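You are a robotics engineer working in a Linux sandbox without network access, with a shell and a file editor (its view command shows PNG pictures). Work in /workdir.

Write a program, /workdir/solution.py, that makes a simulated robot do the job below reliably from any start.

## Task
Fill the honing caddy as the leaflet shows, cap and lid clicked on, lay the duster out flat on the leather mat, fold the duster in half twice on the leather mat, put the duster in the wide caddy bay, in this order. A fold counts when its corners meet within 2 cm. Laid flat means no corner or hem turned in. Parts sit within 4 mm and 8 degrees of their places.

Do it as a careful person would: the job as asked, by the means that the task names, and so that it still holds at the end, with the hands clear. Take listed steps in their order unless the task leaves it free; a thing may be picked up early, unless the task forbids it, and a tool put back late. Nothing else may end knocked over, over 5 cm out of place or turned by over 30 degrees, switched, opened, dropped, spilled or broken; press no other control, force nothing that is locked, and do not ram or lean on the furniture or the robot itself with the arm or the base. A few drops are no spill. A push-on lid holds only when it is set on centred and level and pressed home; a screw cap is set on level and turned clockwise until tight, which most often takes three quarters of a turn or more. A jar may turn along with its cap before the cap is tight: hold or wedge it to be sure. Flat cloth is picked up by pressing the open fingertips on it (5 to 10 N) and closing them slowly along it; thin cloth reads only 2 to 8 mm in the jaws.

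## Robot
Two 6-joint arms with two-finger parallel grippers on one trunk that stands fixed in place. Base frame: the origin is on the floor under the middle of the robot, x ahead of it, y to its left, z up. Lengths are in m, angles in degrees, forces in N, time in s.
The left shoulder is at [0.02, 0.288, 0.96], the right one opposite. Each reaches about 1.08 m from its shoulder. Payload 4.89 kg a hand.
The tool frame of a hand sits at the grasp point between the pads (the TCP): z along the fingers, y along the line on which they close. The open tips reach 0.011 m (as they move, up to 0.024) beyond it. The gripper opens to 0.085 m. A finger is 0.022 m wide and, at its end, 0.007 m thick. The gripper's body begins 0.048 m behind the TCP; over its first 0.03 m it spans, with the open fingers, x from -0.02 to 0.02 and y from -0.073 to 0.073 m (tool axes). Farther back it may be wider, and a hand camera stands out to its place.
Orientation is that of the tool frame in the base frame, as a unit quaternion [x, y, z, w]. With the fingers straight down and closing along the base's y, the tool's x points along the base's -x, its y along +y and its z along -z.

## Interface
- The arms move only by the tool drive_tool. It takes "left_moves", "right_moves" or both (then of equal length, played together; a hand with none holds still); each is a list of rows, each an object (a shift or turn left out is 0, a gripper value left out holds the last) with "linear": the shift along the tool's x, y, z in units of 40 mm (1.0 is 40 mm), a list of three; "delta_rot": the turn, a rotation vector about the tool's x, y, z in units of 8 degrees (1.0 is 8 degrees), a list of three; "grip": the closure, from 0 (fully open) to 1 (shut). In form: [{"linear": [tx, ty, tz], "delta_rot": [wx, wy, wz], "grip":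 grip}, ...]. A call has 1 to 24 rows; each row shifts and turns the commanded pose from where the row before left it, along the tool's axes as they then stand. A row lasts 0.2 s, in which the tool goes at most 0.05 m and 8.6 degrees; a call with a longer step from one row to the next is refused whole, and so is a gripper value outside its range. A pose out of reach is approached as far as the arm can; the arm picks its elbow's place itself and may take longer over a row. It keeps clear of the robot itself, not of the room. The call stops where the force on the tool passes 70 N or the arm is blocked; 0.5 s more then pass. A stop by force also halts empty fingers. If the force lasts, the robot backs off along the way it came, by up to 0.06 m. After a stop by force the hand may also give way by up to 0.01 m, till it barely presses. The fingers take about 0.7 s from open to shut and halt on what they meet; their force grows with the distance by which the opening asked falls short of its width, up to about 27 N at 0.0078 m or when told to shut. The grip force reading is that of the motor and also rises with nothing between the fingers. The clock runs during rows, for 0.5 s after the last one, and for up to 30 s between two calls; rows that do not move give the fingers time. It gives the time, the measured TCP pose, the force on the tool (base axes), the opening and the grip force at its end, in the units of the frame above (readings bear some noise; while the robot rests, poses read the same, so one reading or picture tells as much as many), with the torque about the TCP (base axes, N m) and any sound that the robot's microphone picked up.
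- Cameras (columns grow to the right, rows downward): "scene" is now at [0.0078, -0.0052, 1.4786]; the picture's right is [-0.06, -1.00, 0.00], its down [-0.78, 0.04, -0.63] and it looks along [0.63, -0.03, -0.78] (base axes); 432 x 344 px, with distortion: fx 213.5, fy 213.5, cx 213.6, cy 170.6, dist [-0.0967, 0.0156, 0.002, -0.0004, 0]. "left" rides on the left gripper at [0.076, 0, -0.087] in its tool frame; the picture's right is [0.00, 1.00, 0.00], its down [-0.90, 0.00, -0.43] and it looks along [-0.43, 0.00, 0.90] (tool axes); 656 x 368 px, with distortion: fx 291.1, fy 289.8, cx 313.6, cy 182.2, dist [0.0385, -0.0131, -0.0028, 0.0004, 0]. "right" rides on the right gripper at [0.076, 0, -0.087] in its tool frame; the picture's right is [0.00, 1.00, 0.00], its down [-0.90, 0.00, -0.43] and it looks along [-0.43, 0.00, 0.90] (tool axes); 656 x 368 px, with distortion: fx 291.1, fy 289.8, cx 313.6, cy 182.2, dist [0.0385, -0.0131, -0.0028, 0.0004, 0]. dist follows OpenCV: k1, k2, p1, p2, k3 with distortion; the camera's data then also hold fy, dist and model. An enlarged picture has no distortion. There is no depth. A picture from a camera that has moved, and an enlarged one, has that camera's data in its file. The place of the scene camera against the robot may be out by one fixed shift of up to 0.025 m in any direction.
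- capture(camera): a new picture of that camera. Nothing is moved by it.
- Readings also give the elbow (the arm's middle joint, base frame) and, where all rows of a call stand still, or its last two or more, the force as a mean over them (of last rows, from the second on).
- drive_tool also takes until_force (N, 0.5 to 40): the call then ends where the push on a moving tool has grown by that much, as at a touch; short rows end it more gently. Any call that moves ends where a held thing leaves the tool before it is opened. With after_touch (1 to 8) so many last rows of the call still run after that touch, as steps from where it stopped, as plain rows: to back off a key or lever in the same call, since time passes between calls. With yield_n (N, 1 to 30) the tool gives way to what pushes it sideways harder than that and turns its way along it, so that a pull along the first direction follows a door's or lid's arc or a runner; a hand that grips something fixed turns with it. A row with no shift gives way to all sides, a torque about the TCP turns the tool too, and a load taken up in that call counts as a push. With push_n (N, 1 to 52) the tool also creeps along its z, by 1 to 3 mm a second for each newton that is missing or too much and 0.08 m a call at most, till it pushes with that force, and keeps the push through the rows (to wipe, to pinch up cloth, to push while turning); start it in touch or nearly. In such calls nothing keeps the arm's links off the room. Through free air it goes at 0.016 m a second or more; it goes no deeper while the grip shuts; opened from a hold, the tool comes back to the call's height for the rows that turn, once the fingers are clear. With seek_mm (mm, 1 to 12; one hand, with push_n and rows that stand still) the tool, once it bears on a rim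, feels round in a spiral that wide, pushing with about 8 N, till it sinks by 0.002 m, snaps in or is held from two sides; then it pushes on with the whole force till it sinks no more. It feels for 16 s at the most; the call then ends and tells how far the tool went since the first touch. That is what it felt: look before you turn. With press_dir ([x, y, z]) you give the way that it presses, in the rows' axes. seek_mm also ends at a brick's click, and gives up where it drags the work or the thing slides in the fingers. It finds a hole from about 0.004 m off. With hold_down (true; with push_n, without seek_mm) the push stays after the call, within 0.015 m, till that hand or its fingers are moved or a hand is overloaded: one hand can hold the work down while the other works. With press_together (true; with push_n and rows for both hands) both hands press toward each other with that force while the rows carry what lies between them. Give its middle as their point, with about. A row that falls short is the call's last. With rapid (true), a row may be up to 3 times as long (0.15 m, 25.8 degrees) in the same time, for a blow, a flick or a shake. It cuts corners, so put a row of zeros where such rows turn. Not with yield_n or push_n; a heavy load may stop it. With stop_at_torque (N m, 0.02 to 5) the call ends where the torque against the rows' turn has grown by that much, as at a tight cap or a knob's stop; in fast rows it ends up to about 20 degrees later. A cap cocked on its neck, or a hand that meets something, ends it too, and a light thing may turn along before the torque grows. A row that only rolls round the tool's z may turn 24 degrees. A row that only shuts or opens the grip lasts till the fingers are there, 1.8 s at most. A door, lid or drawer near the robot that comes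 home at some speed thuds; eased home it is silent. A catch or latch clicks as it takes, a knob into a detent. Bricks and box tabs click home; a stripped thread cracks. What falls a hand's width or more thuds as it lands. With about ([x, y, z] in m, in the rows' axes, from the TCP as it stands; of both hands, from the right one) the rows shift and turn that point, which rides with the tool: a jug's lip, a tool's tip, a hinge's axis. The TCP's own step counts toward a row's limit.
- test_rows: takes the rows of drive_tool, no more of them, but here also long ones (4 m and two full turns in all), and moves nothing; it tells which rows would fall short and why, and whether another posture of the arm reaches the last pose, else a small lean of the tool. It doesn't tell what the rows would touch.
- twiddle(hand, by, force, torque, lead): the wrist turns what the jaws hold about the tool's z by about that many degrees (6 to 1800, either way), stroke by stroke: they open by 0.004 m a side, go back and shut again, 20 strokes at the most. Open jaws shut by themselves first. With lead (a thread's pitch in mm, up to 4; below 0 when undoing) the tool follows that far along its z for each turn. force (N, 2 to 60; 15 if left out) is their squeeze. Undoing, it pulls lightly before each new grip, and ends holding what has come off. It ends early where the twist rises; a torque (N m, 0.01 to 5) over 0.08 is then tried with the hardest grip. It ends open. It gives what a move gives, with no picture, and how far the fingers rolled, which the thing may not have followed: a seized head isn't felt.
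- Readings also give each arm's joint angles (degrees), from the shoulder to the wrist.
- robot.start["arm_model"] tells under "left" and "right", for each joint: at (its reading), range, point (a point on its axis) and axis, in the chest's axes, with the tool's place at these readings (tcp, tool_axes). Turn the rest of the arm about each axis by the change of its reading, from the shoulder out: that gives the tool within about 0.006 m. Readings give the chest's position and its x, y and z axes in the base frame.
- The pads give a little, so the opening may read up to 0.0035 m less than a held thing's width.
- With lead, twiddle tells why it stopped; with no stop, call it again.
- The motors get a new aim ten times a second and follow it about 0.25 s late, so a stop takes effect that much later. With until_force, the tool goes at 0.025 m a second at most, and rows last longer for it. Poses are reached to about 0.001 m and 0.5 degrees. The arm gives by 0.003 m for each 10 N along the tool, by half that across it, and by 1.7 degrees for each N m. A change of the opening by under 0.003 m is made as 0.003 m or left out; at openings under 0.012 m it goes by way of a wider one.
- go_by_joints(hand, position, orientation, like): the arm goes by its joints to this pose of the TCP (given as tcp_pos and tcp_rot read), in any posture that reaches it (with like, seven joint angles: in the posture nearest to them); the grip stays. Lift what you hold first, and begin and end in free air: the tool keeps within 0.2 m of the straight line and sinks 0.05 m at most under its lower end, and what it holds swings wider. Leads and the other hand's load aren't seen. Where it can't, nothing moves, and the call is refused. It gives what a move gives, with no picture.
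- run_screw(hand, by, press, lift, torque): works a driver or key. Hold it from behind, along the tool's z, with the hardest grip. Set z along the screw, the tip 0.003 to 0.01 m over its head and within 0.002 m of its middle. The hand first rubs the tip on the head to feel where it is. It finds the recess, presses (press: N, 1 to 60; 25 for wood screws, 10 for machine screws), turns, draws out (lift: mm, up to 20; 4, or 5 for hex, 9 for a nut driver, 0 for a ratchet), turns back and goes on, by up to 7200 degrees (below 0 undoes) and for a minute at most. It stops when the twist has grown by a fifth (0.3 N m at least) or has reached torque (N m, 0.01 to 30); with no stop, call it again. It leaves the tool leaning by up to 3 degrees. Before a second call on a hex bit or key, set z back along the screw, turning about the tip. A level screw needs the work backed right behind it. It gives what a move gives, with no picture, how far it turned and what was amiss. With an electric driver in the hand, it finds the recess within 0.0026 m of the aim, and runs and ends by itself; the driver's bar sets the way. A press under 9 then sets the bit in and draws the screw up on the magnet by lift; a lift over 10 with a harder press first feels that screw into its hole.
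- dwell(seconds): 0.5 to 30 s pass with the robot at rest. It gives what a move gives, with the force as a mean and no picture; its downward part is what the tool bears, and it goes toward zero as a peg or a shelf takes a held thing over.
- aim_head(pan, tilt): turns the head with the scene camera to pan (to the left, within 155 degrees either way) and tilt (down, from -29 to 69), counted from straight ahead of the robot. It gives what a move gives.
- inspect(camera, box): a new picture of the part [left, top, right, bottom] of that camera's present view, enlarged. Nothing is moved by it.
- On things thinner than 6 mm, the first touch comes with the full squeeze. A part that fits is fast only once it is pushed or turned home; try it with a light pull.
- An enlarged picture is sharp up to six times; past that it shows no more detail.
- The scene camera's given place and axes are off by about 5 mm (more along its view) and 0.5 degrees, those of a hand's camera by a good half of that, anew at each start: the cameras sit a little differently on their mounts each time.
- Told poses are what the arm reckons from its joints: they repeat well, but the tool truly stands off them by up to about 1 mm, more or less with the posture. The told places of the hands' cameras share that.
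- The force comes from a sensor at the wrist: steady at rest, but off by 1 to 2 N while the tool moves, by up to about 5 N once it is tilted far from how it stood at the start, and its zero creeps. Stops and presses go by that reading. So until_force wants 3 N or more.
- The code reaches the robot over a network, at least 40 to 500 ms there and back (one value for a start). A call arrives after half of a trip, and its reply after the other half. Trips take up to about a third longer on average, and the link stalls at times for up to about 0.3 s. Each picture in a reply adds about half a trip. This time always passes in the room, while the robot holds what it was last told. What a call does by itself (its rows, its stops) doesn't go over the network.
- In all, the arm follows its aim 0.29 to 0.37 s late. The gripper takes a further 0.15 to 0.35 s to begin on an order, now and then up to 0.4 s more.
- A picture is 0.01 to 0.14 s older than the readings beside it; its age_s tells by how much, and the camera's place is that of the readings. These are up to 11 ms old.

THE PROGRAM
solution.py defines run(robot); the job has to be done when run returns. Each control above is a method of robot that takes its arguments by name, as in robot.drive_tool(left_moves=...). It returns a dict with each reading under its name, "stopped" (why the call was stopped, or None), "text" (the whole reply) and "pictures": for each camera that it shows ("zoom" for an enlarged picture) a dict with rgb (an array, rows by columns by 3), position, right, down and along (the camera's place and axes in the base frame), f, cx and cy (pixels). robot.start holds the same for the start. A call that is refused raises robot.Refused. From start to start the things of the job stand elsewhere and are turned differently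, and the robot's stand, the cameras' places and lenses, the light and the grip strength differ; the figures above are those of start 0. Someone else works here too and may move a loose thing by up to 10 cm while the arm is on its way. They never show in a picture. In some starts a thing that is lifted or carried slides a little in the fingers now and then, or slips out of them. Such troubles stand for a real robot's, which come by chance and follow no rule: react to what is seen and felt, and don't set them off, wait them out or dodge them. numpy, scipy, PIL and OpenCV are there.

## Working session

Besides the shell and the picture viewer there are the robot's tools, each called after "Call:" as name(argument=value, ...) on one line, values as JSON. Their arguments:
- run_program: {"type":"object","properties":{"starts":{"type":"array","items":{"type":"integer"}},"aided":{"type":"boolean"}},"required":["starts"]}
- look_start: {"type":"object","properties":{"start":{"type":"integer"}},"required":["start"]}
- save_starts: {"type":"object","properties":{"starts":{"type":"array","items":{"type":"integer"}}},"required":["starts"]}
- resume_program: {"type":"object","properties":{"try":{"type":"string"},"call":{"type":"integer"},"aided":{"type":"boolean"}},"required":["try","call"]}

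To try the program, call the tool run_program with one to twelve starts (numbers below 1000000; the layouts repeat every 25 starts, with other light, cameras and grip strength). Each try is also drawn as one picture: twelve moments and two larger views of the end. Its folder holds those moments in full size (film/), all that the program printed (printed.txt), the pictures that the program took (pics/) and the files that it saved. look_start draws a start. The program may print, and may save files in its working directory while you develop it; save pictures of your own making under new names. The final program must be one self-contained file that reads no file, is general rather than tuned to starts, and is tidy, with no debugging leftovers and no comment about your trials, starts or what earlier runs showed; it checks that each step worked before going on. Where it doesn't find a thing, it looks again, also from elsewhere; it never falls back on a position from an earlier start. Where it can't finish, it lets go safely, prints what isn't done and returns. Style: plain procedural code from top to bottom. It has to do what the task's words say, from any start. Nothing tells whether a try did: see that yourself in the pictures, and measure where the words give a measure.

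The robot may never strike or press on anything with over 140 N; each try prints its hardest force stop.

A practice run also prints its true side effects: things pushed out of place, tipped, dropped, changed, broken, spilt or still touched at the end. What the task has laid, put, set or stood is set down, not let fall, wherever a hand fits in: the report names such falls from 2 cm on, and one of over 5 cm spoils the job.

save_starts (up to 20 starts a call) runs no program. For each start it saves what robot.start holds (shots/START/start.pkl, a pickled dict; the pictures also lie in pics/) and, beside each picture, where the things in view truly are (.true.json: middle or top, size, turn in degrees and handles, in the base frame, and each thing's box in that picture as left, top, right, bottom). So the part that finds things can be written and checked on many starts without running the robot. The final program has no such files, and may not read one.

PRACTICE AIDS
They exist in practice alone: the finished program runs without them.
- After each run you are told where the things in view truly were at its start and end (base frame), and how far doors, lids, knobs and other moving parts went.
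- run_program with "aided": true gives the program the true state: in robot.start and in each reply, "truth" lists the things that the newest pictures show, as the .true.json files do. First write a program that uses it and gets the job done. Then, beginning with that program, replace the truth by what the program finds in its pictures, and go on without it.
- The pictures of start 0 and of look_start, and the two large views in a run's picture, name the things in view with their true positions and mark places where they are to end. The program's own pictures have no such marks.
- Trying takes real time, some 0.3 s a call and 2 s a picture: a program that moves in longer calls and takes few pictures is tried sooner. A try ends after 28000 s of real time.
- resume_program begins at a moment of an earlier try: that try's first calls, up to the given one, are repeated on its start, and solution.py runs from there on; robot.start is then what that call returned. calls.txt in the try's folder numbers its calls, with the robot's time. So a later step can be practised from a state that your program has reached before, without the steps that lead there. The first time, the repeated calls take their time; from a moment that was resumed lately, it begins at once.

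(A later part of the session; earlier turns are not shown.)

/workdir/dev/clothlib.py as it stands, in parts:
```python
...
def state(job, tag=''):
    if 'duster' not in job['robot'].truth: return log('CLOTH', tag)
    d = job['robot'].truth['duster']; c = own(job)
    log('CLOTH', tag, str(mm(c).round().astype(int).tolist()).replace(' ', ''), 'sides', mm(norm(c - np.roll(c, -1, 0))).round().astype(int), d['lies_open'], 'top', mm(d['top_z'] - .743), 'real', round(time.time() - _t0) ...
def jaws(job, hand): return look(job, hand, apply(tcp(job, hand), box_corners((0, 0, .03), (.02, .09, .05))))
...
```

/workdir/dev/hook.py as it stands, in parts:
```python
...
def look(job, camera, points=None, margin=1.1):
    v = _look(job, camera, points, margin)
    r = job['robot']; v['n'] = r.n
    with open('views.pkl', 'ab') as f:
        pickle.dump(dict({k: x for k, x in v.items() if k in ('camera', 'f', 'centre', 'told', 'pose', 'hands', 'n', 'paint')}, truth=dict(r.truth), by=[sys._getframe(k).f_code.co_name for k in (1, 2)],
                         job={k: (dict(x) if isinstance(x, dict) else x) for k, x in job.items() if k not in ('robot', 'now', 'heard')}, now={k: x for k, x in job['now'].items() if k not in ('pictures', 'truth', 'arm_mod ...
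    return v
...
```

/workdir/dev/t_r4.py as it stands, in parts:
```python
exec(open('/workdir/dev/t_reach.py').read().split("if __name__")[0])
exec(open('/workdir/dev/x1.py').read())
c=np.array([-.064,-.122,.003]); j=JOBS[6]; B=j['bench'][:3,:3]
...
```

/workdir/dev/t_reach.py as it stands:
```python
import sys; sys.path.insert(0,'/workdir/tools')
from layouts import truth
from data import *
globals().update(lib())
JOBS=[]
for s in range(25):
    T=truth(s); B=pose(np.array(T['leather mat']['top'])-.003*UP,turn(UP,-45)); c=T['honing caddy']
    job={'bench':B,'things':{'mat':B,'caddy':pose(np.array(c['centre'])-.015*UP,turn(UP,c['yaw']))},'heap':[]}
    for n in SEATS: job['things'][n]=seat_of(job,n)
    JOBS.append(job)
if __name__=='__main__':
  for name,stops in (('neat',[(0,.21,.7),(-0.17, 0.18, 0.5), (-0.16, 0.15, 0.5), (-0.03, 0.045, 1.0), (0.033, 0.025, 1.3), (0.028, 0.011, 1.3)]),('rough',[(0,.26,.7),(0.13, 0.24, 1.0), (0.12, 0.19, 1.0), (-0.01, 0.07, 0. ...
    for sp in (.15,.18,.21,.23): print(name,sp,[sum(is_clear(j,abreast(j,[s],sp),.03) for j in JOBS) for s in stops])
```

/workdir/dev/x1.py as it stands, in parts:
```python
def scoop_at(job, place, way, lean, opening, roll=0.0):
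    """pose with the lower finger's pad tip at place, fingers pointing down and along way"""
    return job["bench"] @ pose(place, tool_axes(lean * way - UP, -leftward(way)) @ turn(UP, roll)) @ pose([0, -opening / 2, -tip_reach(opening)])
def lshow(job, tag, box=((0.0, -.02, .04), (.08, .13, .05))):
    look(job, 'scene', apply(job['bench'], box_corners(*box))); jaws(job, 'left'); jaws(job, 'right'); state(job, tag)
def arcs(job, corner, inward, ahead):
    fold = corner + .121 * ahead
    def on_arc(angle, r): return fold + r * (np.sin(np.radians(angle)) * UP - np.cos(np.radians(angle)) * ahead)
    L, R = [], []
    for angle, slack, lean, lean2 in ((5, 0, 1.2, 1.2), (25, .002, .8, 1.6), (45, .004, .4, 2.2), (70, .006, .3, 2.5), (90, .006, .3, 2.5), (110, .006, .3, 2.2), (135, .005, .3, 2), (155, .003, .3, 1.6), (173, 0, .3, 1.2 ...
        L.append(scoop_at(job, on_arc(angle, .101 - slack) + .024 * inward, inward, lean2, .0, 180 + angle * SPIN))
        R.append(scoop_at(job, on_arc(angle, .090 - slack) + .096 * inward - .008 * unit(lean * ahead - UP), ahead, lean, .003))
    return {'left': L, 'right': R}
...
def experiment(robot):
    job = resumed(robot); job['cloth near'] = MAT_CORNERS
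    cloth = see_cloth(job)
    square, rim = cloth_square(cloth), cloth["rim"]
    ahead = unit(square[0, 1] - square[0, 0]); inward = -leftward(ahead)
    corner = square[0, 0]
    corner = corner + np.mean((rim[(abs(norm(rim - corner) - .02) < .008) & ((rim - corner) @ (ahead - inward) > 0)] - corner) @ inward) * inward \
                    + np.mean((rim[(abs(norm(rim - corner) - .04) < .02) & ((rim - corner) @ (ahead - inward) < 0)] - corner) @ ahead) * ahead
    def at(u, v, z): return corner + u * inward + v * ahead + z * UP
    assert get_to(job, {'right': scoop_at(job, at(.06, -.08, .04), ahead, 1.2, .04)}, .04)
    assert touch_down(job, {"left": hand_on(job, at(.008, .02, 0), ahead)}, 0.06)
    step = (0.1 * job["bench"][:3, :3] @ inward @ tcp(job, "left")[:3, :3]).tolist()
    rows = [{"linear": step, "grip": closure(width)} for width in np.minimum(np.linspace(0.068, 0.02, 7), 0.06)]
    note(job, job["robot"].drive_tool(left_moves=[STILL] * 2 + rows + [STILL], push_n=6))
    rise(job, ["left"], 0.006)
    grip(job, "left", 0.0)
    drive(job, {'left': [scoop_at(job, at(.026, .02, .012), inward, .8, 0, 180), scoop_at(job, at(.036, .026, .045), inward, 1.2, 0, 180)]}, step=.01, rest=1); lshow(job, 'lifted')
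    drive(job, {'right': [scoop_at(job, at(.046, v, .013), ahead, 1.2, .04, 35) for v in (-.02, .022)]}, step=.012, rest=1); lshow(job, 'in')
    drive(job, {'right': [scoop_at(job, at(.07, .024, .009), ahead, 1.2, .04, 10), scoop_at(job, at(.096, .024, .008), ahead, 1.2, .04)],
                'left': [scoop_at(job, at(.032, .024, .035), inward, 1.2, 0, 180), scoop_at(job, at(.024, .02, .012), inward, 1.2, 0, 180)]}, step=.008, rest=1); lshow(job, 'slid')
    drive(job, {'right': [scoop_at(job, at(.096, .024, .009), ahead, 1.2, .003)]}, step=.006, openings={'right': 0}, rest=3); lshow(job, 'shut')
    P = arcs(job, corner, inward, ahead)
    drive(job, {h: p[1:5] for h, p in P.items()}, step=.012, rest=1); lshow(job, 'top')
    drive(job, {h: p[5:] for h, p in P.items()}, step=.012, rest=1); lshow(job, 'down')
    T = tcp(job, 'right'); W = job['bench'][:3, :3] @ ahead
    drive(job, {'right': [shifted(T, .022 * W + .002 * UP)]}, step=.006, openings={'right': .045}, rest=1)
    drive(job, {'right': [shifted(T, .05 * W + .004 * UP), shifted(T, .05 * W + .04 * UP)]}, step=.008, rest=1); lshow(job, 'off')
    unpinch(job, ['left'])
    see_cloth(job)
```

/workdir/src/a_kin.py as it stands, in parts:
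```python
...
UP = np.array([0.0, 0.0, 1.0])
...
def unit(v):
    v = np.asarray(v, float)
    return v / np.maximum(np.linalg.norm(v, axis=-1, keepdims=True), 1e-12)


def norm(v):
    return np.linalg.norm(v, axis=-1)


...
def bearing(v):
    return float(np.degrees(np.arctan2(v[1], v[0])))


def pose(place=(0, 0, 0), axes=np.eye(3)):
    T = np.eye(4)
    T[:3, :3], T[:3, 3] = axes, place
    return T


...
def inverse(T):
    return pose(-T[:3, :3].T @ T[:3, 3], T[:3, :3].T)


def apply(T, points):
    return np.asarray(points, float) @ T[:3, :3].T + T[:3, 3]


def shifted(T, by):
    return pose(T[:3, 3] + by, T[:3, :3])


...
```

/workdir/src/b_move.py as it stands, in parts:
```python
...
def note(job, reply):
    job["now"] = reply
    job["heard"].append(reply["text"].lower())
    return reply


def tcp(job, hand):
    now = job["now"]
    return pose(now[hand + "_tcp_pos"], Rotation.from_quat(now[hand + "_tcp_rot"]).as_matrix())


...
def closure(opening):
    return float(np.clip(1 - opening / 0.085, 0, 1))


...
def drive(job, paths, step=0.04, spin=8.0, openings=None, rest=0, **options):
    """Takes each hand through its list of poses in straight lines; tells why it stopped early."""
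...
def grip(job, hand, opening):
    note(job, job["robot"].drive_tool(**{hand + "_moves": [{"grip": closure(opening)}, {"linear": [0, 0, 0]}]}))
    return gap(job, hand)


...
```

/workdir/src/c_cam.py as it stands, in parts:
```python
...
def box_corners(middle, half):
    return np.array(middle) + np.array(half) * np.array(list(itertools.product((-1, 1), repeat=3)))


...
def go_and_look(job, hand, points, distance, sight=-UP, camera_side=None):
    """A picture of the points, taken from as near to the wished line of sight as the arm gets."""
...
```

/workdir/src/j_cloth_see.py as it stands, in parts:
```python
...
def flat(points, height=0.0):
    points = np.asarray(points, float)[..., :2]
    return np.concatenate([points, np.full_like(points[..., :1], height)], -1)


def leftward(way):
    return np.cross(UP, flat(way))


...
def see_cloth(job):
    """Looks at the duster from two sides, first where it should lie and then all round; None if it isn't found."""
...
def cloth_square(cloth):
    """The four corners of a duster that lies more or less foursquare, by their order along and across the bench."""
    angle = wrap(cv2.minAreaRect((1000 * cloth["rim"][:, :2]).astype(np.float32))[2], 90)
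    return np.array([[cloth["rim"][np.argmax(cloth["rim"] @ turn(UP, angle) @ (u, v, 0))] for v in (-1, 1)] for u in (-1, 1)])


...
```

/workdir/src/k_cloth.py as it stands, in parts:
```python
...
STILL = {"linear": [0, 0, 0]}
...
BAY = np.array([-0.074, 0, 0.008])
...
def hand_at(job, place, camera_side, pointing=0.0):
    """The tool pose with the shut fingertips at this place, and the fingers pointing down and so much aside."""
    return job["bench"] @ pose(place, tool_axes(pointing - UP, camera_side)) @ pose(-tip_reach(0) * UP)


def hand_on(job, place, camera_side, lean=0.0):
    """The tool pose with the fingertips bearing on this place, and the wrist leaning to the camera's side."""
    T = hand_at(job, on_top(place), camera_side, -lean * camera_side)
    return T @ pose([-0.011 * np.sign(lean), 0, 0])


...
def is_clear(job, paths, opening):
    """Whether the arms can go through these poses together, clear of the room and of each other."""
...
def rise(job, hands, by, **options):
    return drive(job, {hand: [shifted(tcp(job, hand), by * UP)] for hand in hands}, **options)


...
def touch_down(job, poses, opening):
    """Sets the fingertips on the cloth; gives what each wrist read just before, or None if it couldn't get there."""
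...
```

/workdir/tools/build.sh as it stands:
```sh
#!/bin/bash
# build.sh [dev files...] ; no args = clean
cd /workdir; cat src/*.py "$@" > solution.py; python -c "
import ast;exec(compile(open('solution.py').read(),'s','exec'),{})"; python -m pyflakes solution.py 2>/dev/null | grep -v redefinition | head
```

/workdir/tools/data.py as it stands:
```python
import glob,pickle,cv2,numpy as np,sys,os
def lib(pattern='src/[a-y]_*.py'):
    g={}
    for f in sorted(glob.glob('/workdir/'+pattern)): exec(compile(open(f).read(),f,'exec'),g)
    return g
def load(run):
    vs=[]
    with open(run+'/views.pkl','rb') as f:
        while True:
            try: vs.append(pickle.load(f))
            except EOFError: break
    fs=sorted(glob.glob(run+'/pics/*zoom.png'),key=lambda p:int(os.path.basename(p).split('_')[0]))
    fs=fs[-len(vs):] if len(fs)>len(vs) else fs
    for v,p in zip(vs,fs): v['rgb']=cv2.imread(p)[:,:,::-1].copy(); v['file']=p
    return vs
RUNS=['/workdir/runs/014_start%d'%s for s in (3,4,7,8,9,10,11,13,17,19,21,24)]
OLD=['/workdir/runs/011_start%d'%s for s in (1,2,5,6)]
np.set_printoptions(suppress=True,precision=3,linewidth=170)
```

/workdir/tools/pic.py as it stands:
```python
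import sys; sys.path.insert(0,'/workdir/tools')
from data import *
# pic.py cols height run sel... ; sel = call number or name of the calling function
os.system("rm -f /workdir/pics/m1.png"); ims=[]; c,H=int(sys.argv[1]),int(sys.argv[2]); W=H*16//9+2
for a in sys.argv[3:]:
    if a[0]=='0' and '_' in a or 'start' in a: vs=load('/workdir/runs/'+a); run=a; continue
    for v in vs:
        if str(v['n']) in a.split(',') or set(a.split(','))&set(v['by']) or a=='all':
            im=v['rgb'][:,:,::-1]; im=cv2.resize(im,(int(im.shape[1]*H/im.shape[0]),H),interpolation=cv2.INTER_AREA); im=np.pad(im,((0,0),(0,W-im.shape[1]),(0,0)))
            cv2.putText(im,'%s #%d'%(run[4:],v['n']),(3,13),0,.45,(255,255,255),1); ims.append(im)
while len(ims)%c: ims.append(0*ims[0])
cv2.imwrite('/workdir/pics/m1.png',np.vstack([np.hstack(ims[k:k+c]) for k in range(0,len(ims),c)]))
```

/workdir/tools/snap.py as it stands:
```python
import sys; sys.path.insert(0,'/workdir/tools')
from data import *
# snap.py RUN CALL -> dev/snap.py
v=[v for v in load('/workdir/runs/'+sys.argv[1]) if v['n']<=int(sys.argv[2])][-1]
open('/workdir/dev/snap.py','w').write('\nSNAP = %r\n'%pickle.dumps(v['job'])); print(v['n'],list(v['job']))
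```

View /workdir/pics/m1.png

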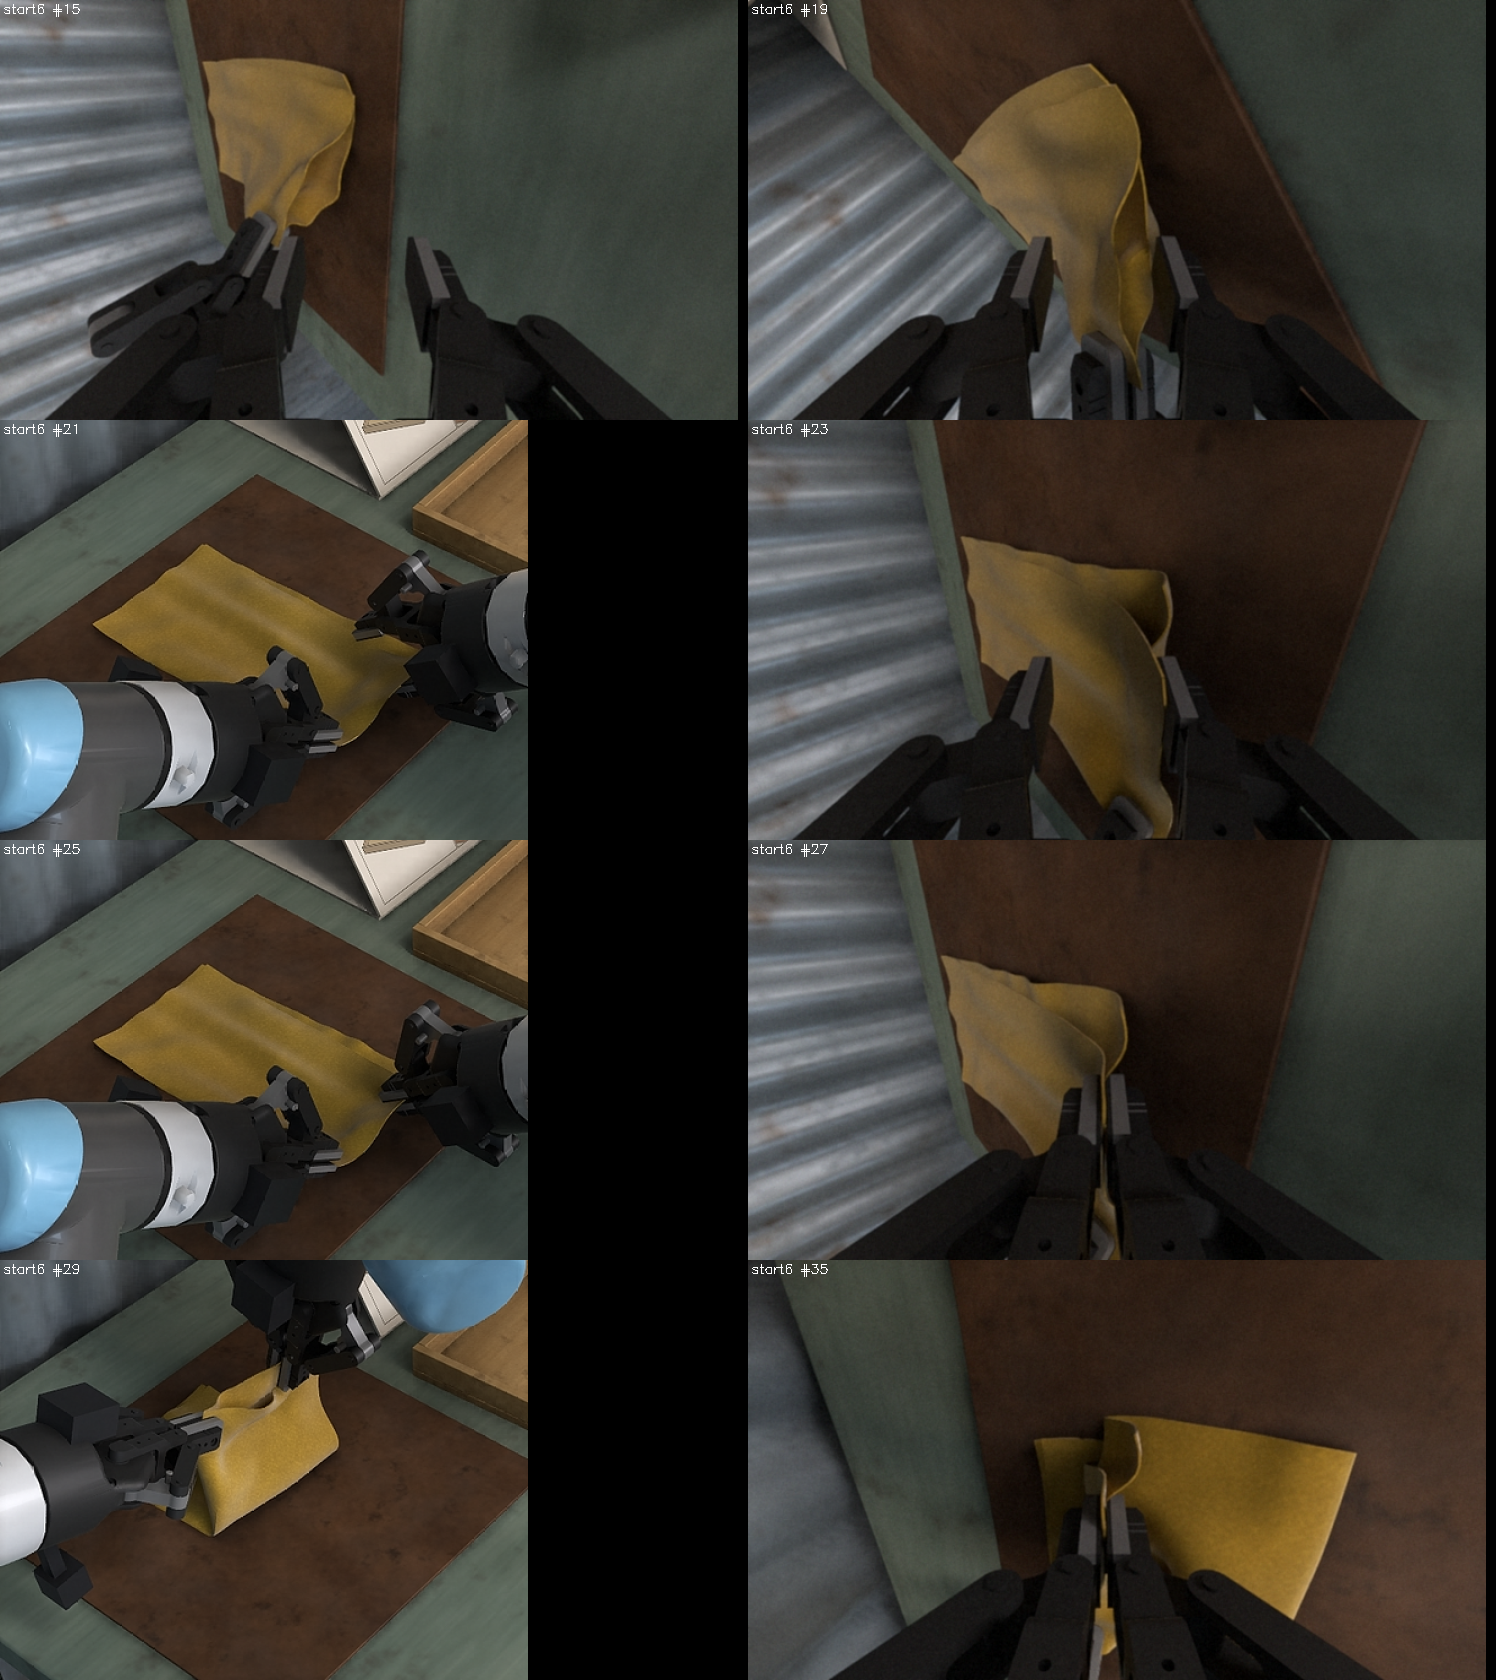

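```bash
cd /workdir
python - <<'EOF'
s=open('dev/x1.py').read()
a=s.index('    assert touch_down(job, {"left"'); b=s.index("    drive(job, {'left': [scoop_at(job, at(.026")
s=s[:a]+'''    assert touch_down(job, {"left": hand_on(job, at(0, .02, 0), ahead)}, 0.046)
    step = (0.1 * job["bench"][:3, :3] @ inward @ tcp(job, "left")[:3, :3]).tolist()
    rows = [{"linear": step, "grip": closure(width)} for width in np.minimum(np.linspace(0.078, 0.014, 9), 0.046)]
    note(job, job["robot"].drive_tool(left_moves=[STILL] * 2 + rows + [STILL], push_n=6)); jaws(job, 'right'); state(job, 'rolled')
    rise(job, ["left"], 0.005)
    grip(job, "left", 0.0); jaws(job, 'right'); state(job, 'held')
'''+s[b:]
s=s.replace("at(.026, .02, .012)","at(.018, .02, .012)").replace("at(.036, .026, .045)","at(.026, .026, .045)").replace("at(.046, v","at(.038, v").replace("at(.032, .024, .035)","at(.022, .024, .035)").replace("at(.024, .02, .012)","at(.016, .02, .012)").replace(".024 * inward, inward, lean2",".016 * inward, inward, lean2")
s=s.replace("look(job, 'scene', apply(job['bench'], box_corners(*box))); jaws(job, 'left'); jaws","jaws")
open('dev/x1.py','w').write(s)
EOF
tools/build.sh dev/hook.py dev/clothlib.py dev/snap.py dev/x1.py
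```

```text
(no output)
```

Call:
resume_program(try="043_start6", call=150, aided=true)

```text
start 6: the program ran to its end; ended at 387 s after 40 calls; force stops 0; side effects: none; picture: runs/048_start6/film.png
truly, at the start (base frame, m): honing caddy middle [0.94, -0.265, 0.755], turned -42.0 degrees; coarse bench stone middle [0.849, -0.389, 0.761], turned -62.0 degrees; coarse slip stone middle [0.885, -0.526, 0.746], turned 0.0 degrees; medium bench stone middle [0.744, -0.276, 0.761], turned -53.0 degrees; medium slip stone middle [0.777, -0.383, 0.746], turned 0.0 degrees; fine bench stone middle [0.935, -0.498, 0.761], turned -47.0 degrees; fine slip stone middle [0.701, -0.308, 0.746], turned 0.0 degrees; brass wire brush middle [0.988, -0.559, 0.746], turned -131.0 degrees; honing oil bottle middle [1.109, -0.476, 0.79], turned -30.0 degrees; polishing paste pot middle [1.034, -0.594, 0.764], turned 10.0 degrees; nozzle cap middle [0.637, -0.275, 0.754], turned 168.0 degrees; paste pot lid middle [0.649, -0.204, 0.746], turned -51.0 degrees; duster middle [0.521, -0.1, 0.753], its own corners [[0.63, -0.142, 0.75], [0.582, -0.17, 0.741], [0.42, -0.059, 0.741], [0.558, 0.022, 0.741]], 46% lying open; leather mat top [0.757, 0.057, 0.743], turned -45.0 degrees; wide caddy bay top [0.885, -0.216, 0.748], turned -42.0 degrees
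truly, at the end (base frame, m): honing caddy middle [0.94, -0.265, 0.755], turned -42.0 degrees; medium bench stone middle [0.744, -0.276, 0.761], turned -53.0 degrees; honing oil bottle middle [1.109, -0.476, 0.79], turned -30.0 degrees; paste pot lid middle [0.649, -0.204, 0.746], turned -51.0 degrees; duster middle [0.807, 0.102, 0.747], its own corners [[0.886, 0.123, 0.744], [0.883, 0.102, 0.746], [0.884, 0.103, 0.745], [0.885, 0.106, 0.745]], 27% lying open; leather mat top [0.757, 0.057, 0.743], turned -45.0 degrees; wide caddy bay top [0.885, -0.216, 0.748], turned -42.0 degrees
calls 36 real 179 cpu 1
```

```bash
cd /workdir; cut -c1-190 runs/048_start6/log.txt | grep CLOTH; python tools/pic.py 4 230 048_start6 jaws,see_cloth
```

```text
#4 CLOTH area 0.54 [117 118 247 247] [[56,-123,7],[57,-118,6],[54,123,7],[56,123,8]] sides [  5 242   2 245] 0.51 top 10.0 real 10
#10 CLOTH rolled [[65,-118,6],[58,-118,4],[54,123,7],[56,123,8]] sides [  7 242   2 241] 0.47 top 17.0 real 34
#13 CLOTH held [[73,-114,7],[65,-115,5],[54,123,7],[55,123,8]] sides [  9 238   2 238] 0.47 top 18.0 real 45
#15 CLOTH lifted [[55,-122,6],[56,-118,5],[54,123,7],[55,123,8]] sides [  4 242   2 245] 0.48 top 54.0 real 62
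#17 CLOTH in [[54,-121,6],[56,-118,5],[54,123,7],[55,123,8]] sides [  3 242   2 245] 0.48 top 54.0 real 75
#19 CLOTH slid [[58,-114,29],[60,-111,25],[54,123,7],[55,123,8]] sides [  6 235   2 238] 0.49 top 27.0 real 86
#21 CLOTH shut [[55,-118,31],[57,-114,27],[54,123,7],[56,121,8]] sides [  6 238   3 240] 0.49 top 29.0 real 95
#23 CLOTH top [[54,-10,123],[58,-9,118],[54,123,7],[56,121,8]] sides [  6 173   3 174] 0.28 top 120.0 real 114
#25 CLOTH down [[54,80,48],[57,81,42],[54,123,7],[52,126,8]] sides [ 7 55  3 62] 0.25 top 45.0 real 135
#28 CLOTH off [[40,140,4],[53,124,6],[55,124,5],[53,127,5]] sides [20  2  3 18] 0.26 top 22.0 real 156
#29 CLOTH down [[40,140,4],[53,124,6],[55,124,5],[53,127,5]] sides [20  2  3 18] 0.26 top 22.0 real 158
#36 CLOTH area 0.27 [122 102 119 129] [[42,140,4],[55,123,6],[55,124,5],[53,127,5]] sides [21  2  3 17] 0.27 top 19.0 real 179
```

View /workdir/pics/m1.png

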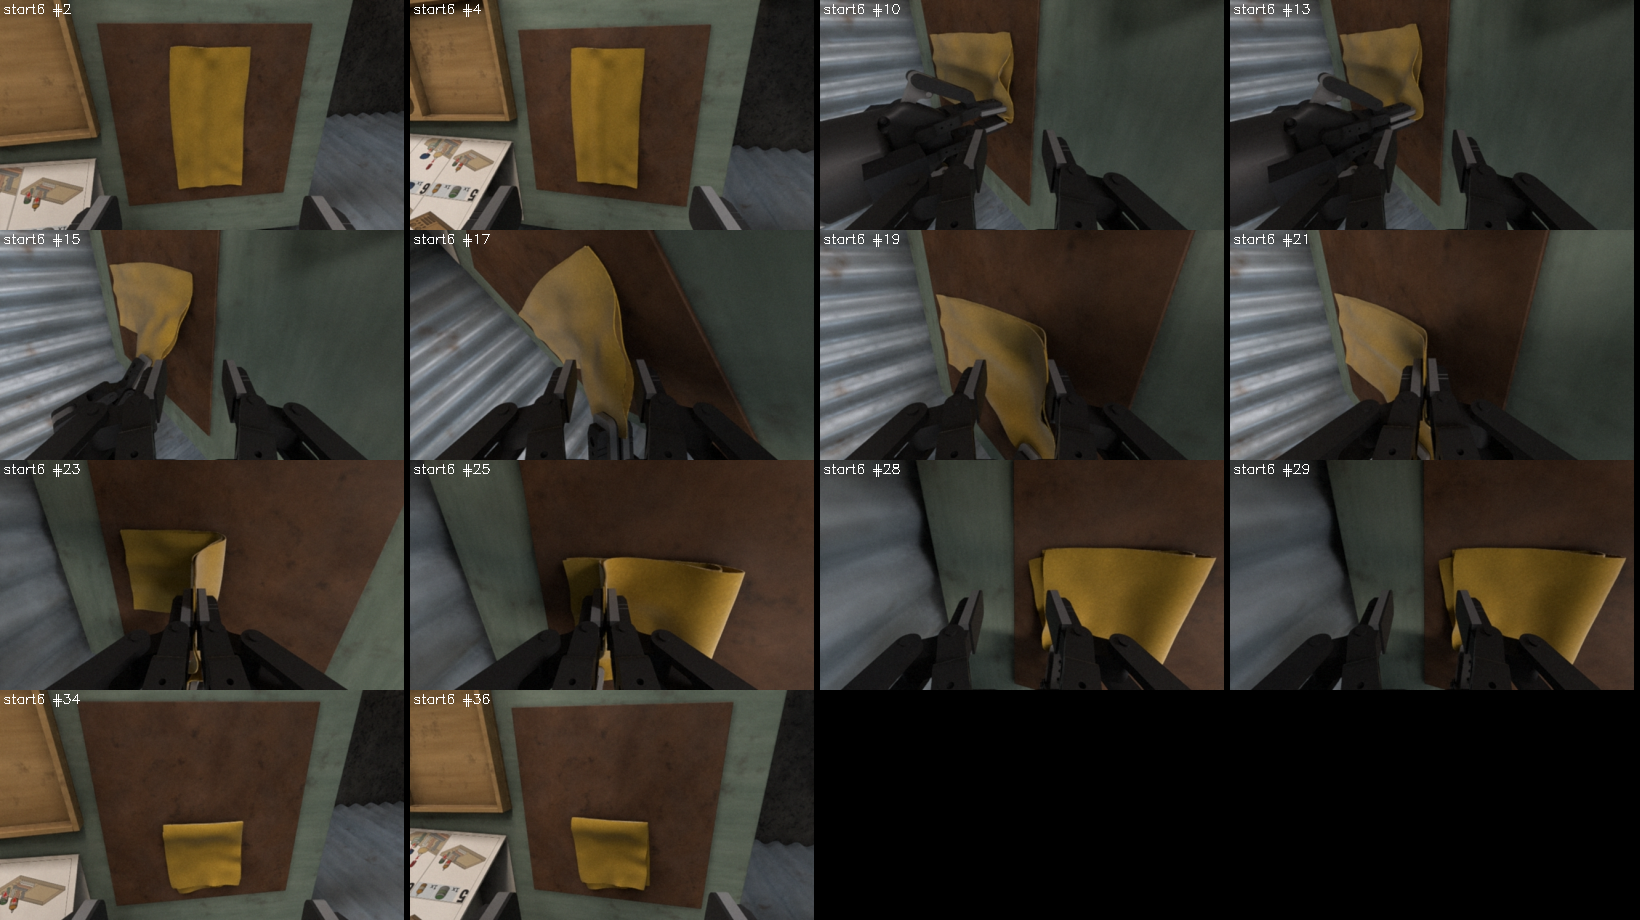

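```bash
cd /workdir
python - <<'EOF'
s=open('dev/x1.py').read()
s=s.replace(".090 - slack)",".090 - slack - np.interp(angle, (110, 155), (0, .009)))")
s=s.replace("    see_cloth(job)\n","""    cloth = see_cloth(job)
    square, rim = cloth_square(cloth), cloth["rim"]
    along, middle = unit(square[1, 0] - square[0, 0]), square[:, 0].mean(0)
    inward = leftward(along)
    middle = middle + np.mean((rim[norm(rim - middle) < 0.02] - middle) @ inward) * inward
    assert touch_down(job, {"right": hand_on(job, middle, along)}, 0.046)
    step = (0.1 * job["bench"][:3, :3] @ inward @ tcp(job, "right")[:3, :3]).tolist()
    rows = [{"linear": step, "grip": closure(width)} for width in np.minimum(np.linspace(0.078, 0.014, 9), 0.046)]
    note(job, job["robot"].drive_tool(right_moves=[STILL] * 2 + rows + [STILL], push_n=6)); lshow(job, 'rolled')
    rise(job, ["right"], 0.005)
    grip(job, "right", 0.0); lshow(job, 'held')
    held, caddy = middle + .016 * inward, inverse(job["bench"]) @ job["things"]["caddy"]
    bay, back = apply(caddy, BAY), caddy[:3, 1] * np.sign(caddy[1, 1])
    path = [hand_at(job, flat(held + far * inward, height), along, lean * inward) for far, height, lean in ((0.005, 0.03, 0.5), (0.03, 0.09, 0.6), (0.05, 0.155, 0.6))]
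    drive(job, {'right': path}, step=.015, rest=1); lshow(job, 'up')
    path = [hand_at(job, flat(bay + far * back, height), -leftward(back), lean * back)
             for far, height, lean in ((0.03, 0.155, 0.6), (0.052, 0.12, 0.6), (0.015, 0.075, 0.9), (-0.04, 0.02, 1.1))]
    drive(job, {'right': path}, step=.015, rest=1)
    T = tcp(job, 'right'); T = T @ pose([0, -.015, 0]); W = job['bench'][:3, :3] @ back; lshow(job, 'down')
    drive(job, {'right': [T]}, step=.0075, openings={'right': .03}, rest=2)
    drive(job, {'right': [shifted(T, -.03 * W + .008 * UP), shifted(T, -.03 * W + .06 * UP)]}, step=.012)
    for s in (-.2, .2): go_and_look(job, 'right', apply(job['things']['caddy'], box_corners(BAY, (.1, .1, .01))), .3, job['bench'][:3, :3] @ (s, .15, -1))
    state(job, 'end')
""")
open('dev/x1.py','w').write(s)
EOF
tools/build.sh dev/hook.py dev/clothlib.py dev/snap.py dev/x1.py
```

```text
(no output)
```

Call:
resume_program(try="043_start6", call=150, aided=true)

```text
start 6: the program ran to its end; ended at 431 s after 59 calls; force stops 0; side effects: none; picture: runs/049_start6/film.png
truly, at the start (base frame, m): honing caddy middle [0.94, -0.265, 0.755], turned -42.0 degrees; coarse bench stone middle [0.849, -0.389, 0.761], turned -62.0 degrees; coarse slip stone middle [0.885, -0.526, 0.746], turned 0.0 degrees; medium bench stone middle [0.744, -0.276, 0.761], turned -53.0 degrees; medium slip stone middle [0.777, -0.383, 0.746], turned 0.0 degrees; fine bench stone middle [0.935, -0.498, 0.761], turned -47.0 degrees; fine slip stone middle [0.701, -0.308, 0.746], turned 0.0 degrees; brass wire brush middle [0.988, -0.559, 0.746], turned -131.0 degrees; honing oil bottle middle [1.109, -0.476, 0.79], turned -30.0 degrees; polishing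 paste pot middle [1.034, -0.594, 0.764], turned 10.0 degrees; nozzle cap middle [0.637, -0.275, 0.754], turned 168.0 degrees; paste pot lid middle [0.649, -0.204, 0.746], turned -51.0 degrees; duster middle [0.521, -0.1, 0.753], its own corners [[0.63, -0.142, 0.75], [0.582, -0.17, 0.741], [0.42, -0.059, 0.741], [0.558, 0.022, 0.741]], 46% lying open; leather mat top [0.757, 0.057, 0.743], turned -45.0 degrees; wide caddy bay top [0.885, -0.216, 0.748], turned -42.0 degrees
truly, at the end (base frame, m): honing caddy middle [0.94, -0.265, 0.755], turned -42.0 degrees; coarse bench stone middle [0.849, -0.389, 0.761], turned -62.0 degrees; medium bench stone middle [0.744, -0.276, 0.761], turned -54.0 degrees; fine slip stone middle [0.701, -0.308, 0.746], turned 0.0 degrees; brass wire brush middle [0.988, -0.559, 0.746], turned -131.0 degrees; honing oil bottle middle [1.109, -0.476, 0.79], turned -30.0 degrees; polishing paste pot middle [1.034, -0.594, 0.764], turned 10.0 degrees; nozzle cap middle [0.637, -0.275, 0.754], turned 168.0 degrees; paste pot lid middle [0.649, -0.204, 0.746], turned -51.0 degrees; duster middle [0.884, -0.21, 0.757], its own corners [[0.96, -0.202, 0.749], [0.964, -0.2, 0.749], [0.954, -0.225, 0.75], [0.955, -0.217, 0.75]], 25% lying open; leather mat top [0.757, 0.057, 0.743], turned -45.0 degrees; wide caddy bay top [0.885, -0.216, 0.748], turned -42.0 degrees; honing caddy leaflet middle [1.145, -0.128, 0.873], turned -45.0 degrees
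calls 55 real 424 cpu 2
```

```bash
cd /workdir; cut -c1-190 runs/049_start6/log.txt | grep -v rapid | tail -32; python tools/pic.py 4 230 049_start6 $(seq -s, 23 70)
```

```text
#16 . 352.4 {} r11 [671.2 -10.8 783.6] F[ 0.  -1.2  1. ] g40.5 
#17 CLOTH in [[53,-122,5],[56,-118,5],[54,123,7],[55,123,8]] sides [  4 242   2 245] 0.48 top 54.0 real 121
#18 . 355.8 {} l9 [639.3  28.5 770.9] F[ 0.1 -0.8  2. ] g2.1 r9 [707.6 -42.8 781.2] F[-0.3 -1.1  0.7] g40.5 
#19 CLOTH slid [[58,-114,28],[60,-111,25],[54,123,7],[55,123,8]] sides [  5 235   2 238] 0.49 top 26.0 real 138
#20 . 358.5 {} r6 [697.7 -50.2 768.5] F[-0.2 -0.5  0.6] g2.1 
#21 CLOTH shut [[56,-117,30],[58,-114,26],[54,123,7],[55,122,8]] sides [  6 238   2 240] 0.49 top 27.0 real 152
#22 . 363.2 {} l16 [708.1 103.  847.7] F[ 1.2 -2.6  2.2] g2.1 r16 [774.3  24.8 859.5] F[-2.8  0.4 -0.7] g2.1 
#23 CLOTH top [[55,-10,121],[59,-8,116],[54,123,7],[55,122,8]] sides [  6 170   2 173] 0.28 top 119.0 real 186
#24 . 367.5 {} l14 [781.6 168.7 773.2] F[ 1.4 -8.4  5.2] g2.9 r14 [830.4  82.2 783.5] F[-1.7  5.6 -0.7] g2.1 
#25 CLOTH down [[55,71,46],[58,72,40],[54,123,8],[53,124,9]] sides [ 7 60  1 65] 0.25 top 43.0 real 214
#26 . 370.1 {} r5 [846.9  95.  786.2] F[ 0.  -1.4 -0.7] g45.2 
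#27 . 373.1 {} r10 [866.5 117.  823.7] F[-0.5 -1.  -0.6] g45.2 
#28 CLOTH off [[45,130,6],[56,116,5],[55,124,4],[54,125,5]] sides [18  9  1 10] 0.25 top 21.0 real 240
#29 CLOTH down [[45,130,6],[56,116,5],[55,124,4],[54,125,5]] sides [18  9  1 10] 0.25 top 21.0 real 244
#30 . 375.9 {} l4 [786.6 162.3 782.5] F[-0.1 -1.   1.4] g30.0 
#31 . 378.4 {} l7 [762.1 200.5 842.5] F[-0.2 -0.7  1.5] g30.0 
#36 CLOTH area 0.28 [121 120 120 122] [[45,129,6],[56,116,5],[55,124,4],[55,124,6]] sides [17  9  2 10] 0.26 top 18.0 real 269
#38 . 391.4 {} r5 [759.   53.1 780.7] F[ 0.6 -0.9 -0.2] g46.4 
#39 . 393.5 {'until_force': 5} r5 [758.5  53.  767.1] F[-0.4 -0.4  1.7] g46.4 !! stopped in row 5 (right hand): touch
#40 . 398.0 {'push_n': 6} r12 [783.1  77.9 769.3] F[-2.7 -3.9  8.9] g14.4 
#41 CLOTH rolled [[49,137,5],[53,134,4],[55,124,4],[55,129,4]] sides [ 5 10  5 10] 0.24 top 22.0 real 308
#42 . 399.7 {} r1 [782.9  78.5 770.4] F[-1.  -0.8  0.9] g13.7 
#43 . 405.9 {} r2 [782.9  78.4 771.5] F[-1.  -1.2  2.7] g4.7 
#44 CLOTH held [[49,140,4],[53,138,4],[55,124,4],[55,132,4]] sides [ 4 14  8 10] 0.24 top 21.0 real 346
#45 . 410.4 {} r15 [796.1  91.2 915. ] F[ 0.1 -1.5  0. ] g4.4 
#46 CLOTH up [[43,74,39],[45,72,45],[52,70,49],[49,72,38]] sides [ 7  8 11  7] 0.09 top 165.0 real 370
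#47 . 416.8 {} r24 [ 911.6 -184.9  881.8] F[ 0.2 -0.9  0.1] g4.4 
#48 . 420.1 {} r12 [ 845.9 -256.9  782.9] F[ 1.5  2.  12.1] g4.4 
#49 CLOTH down [[324,-38,9],[326,-33,9],[336,-58,10],[331,-52,10]] sides [ 4 27  8 16] 0.24 top 34.0 real 408
#50 . 422.6 {} r5 [ 852.5 -249.9  788.5] F[-0.6 -1.4  0.4] g30.4 
#51 . 425.2 {} r8 [ 832.4 -271.3  853.7] F[-0.1 -1.7 -0.6] g30.4 
#55 CLOTH end [[324,-38,9],[326,-33,9],[336,-58,10],[331,-52,10]] sides [ 4 27  8 16] 0.25 top 33.0 real 424
```

View /workdir/pics/m1.png

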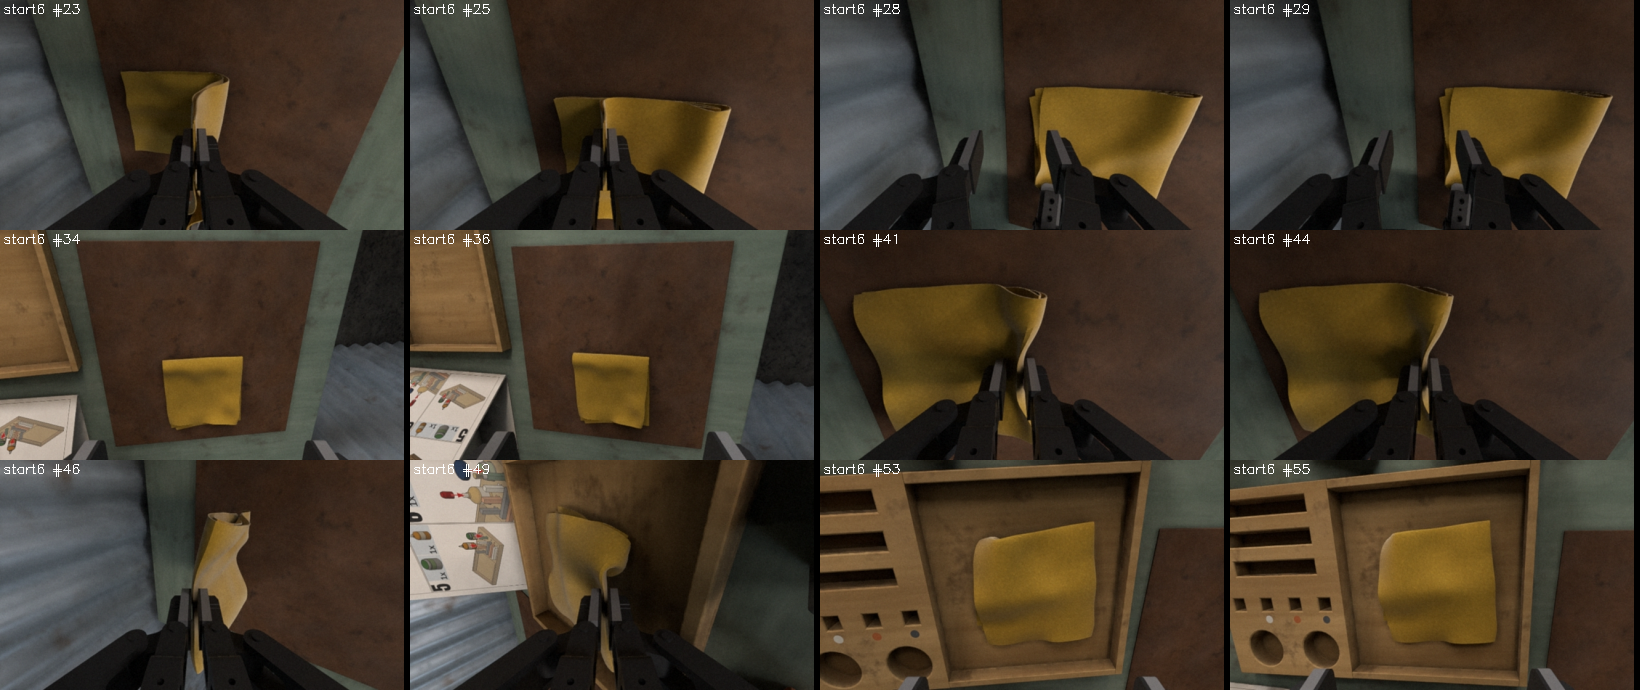

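```bash
cd /workdir; wc -l runs/049_start6/calls.txt; cut -c1-110 runs/049_start6/calls.txt | sed -n '1,3p;186,194p'; cat > dev/t_r4.py <<'EOF'
exec(open('/workdir/dev/t_reach.py').read().split("if __name__")[0])
for s,j in enumerate(JOBS):
    caddy=inverse(j['bench'])@j['things']['caddy']; bay,back=apply(caddy,BAY),caddy[:3,1]*np.sign(caddy[1,1])
    print(s,(bay[:2]*1000).round(),round(bearing(caddy[:3,0])),[''.join(str(int(is_clear(j,{'right':[hand_at(j,flat(bay+far*back,h),-leftward(back),l*back)]},w))) for l in (-.4,-.2,0,.3,.6,.8)) for far,h,w in ((.05,.15,0),(0,.07,0),(-.045,.018,.03))])
EOF
python dev/t_r4.py; cat src/z_run.py; grep -n "def " src/g_survey.py src/h_plan.py src/i_parts.py src/f_see.py src/c_cam.py src/d_colour.py
```

```text
209 runs/049_start6/calls.txt
1 2.9 s drive_tool
2 3.2 s inspect
3 5.0 s drive_tool
186 381.0 s drive_tool
187 383.8 s drive_tool
188 384.1 s inspect
189 386.1 s drive_tool
190 386.4 s inspect
191 389.4 s drive_tool
192 391.4 s drive_tool
193 393.5 s drive_tool
194 398.0 s drive_tool
0 [292. -95.] 3 ['011111', '111111', '000000']
1 [ 287. -133.] 0 ['111111', '111111', '000000']
2 [464. -99.] 179 ['000111', '001111', '000000']
3 [ 306. -120.] -2 ['001111', '011111', '000000']
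4 [ 299. -130.] 3 ['111111', '111111', '000000']
5 [ 286. -120.] 0 ['001111', '011111', '000000']
6 [ 283. -102.] 3 ['001111', '011111', '000000']
7 [ 286. -121.] 0 ['111111', '111111', '000000']
8 [ 279. -117.] 0 ['111111', '111111', '000000']
9 [ 283. -122.] 1 ['001111', '011111', '000000']
10 [283. -83.] -3 ['000111', '001111', '000000']
11 [ 275. -103.] -4 ['011111', '111111', '000000']
12 [ 276. -131.] 2 ['111111', '111111', '000000']
13 [ 285. -101.] -1 ['111111', '111111', '000000']
14 [302. -90.] -3 ['011111', '111111', '000000']
15 [ 284. -106.] -3 ['011111', '111111', '000000']
16 [ 299. -106.] -1 ['011111', '111111', '000000']
17 [280. -85.] -5 ['001111', '011111', '000000']
18 [ 286. -120.] 0 ['011111', '111111', '000000']
19 [ 292. -113.] 4 ['111111', '111111', '000000']
20 [ 283. -135.] 0 ['001111', '011111', '000000']
21 [291. -88.] -4 ['000111', '001111', '000000']
22 [ 280. -129.] 1 ['011111', '111111', '000000']
23 [ 292. -122.] 2 ['111111', '111111', '000000']
24 [ 287. -120.] 0 ['001111', '011111', '000000']


# ---------------------------------------------------------------- the job

def new_job(robot):
    return {"robot": robot, "now": robot.start, "things": {}, "seated": [], "heap": [], "paint": {}, "heard": [],
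            "mount error": {camera: np.eye(4) for camera in ("left", "right", "scene")}}


def run(robot):
    job = new_job(robot)
    if not get_to_know(job):
        print("Not done: the caddy and the mat weren't found.")
    elif not fill_caddy(job):
        print("Not done:", ", ".join(name for name in SEATS if name not in job["seated"]))
src/g_survey.py:9:def set_bench(job, mat, toward):
src/g_survey.py:14:def find_bench(job):
src/g_survey.py:34:def survey(job, places=(0, 0.22, 0.45, 0.68), slant=0.2):
src/g_survey.py:45:def move_caddy(job, caddy):
src/g_survey.py:51:def find_caddy(job, views):
src/g_survey.py:62:def cloth_patch(view):
src/g_survey.py:69:def note_heap(job, view):
src/g_survey.py:78:def find_parts(job, views, fallen=()):
src/g_survey.py:97:def get_to_know(job):
src/h_plan.py:9:def grasps(name):
src/h_plan.py:13:    def add(width, x, z, tilt, cost, frame=np.eye(4)):
src/h_plan.py:37:def symmetries(name):
src/h_plan.py:44:def posture_cost(T, opening, solids, heap, limit=np.inf):
src/h_plan.py:61:def best_hold(job, name, T, grasp, spare, twist=0):
src/h_plan.py:79:def takings(job, name, T, room=TAKING_ROOM):
src/h_plan.py:93:def plan_carry(job, name, options, end):
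src/h_plan.py:104:def free_spots(job, name):
src/h_plan.py:120:def seat_of(job, name):
src/h_plan.py:125:def plan_aside(job, name):
src/h_plan.py:132:def plan_step(job, name):
src/i_parts.py:5:def likest(name, T, like):
src/i_parts.py:12:def apart(name, A, B):
src/i_parts.py:17:def lower(job, by, limit, step):
src/i_parts.py:22:def lift(job, hand, by, **options):
src/i_parts.py:26:def settle_at(job, goal, step=0.01):
src/i_parts.py:33:def holding(job, plan):
src/i_parts.py:37:def take(job, name, plan):
src/i_parts.py:62:def held_as_seen(job, view, name, held):
src/i_parts.py:70:def refresh_caddy(job, view):
src/i_parts.py:81:def insert(job, name, held, seat):
src/i_parts.py:97:def press_on(job, name, held, seat):
src/i_parts.py:112:def set_down(job, name, held, spot):
src/i_parts.py:120:def let_go(job, width):
src/i_parts.py:126:def bring_over(job, name, held, end):
src/i_parts.py:131:def deliver(job, name, plan, held, to_seat):
src/i_parts.py:156:def carry(job, name, plan, to_seat):
src/i_parts.py:181:def seat_part(job, name):
src/i_parts.py:201:def foreseen(job, upto, caddy):
src/i_parts.py:209:def fetch_early(job, name):
src/i_parts.py:219:def wells_cost(job, caddy):
src/i_parts.py:226:def swing_caddy(job):
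src/i_parts.py:256:def fill_caddy(job):
src/f_see.py:8:def clear_area(view):
src/f_see.py:24:def pixel_size(view, points):
src/f_see.py:28:def in_sight(view, points, solids):
src/f_see.py:35:def outline(view, corners, count):
src/f_see.py:47:def find_edges(view, pixels, normals, colour, reach):
src/f_see.py:63:def nudged(T, middle, axes, twist):
src/f_see.py:68:def settle(misses, slack, start=0.0):
src/f_see.py:83:def fit(job, views, name, T, slack, reach, axes=np.eye(3)):
src/f_see.py:107:        def misses(twist):
src/f_see.py:120:def guesses(job, view, name, axes, level):
src/f_see.py:148:def overlaps(job, name, T, depth):
src/f_see.py:156:def search(job, views, name, ways=None, levels=None, hunch=None):
src/f_see.py:177:def find_dots(job, view, caddy, reach):
src/f_see.py:206:def caddy_by_dots(job, view, caddy, slack, reach):
src/f_see.py:213:    def misses(twist):
src/f_see.py:221:def finger_mark(views, side):
src/f_see.py:233:def calibrate(job, wide_views, near_views):
src/f_see.py:241:    def misses(twist):
src/c_cam.py:9:def told_camera_pose(picture):
src/c_cam.py:14:def project(view, points):
src/c_cam.py:19:def rays(view, pixels):
src/c_cam.py:24:def on_level(view, pixels, height):
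src/c_cam.py:29:def look(job, camera, points=None, margin=1.1):
src/c_cam.py:51:def box_corners(middle, half):
src/c_cam.py:55:def viewing_pose(points, sight, distance, camera_side):
src/c_cam.py:63:def go_and_look(job, hand, points, distance, sight=-UP, camera_side=None):
src/d_colour.py:24:def tints(rgb):
src/d_colour.py:29:def bench_paint(rgb):
src/d_colour.py:43:def mask(view, colour):
src/d_colour.py:56:def sample(image, pixels):
```

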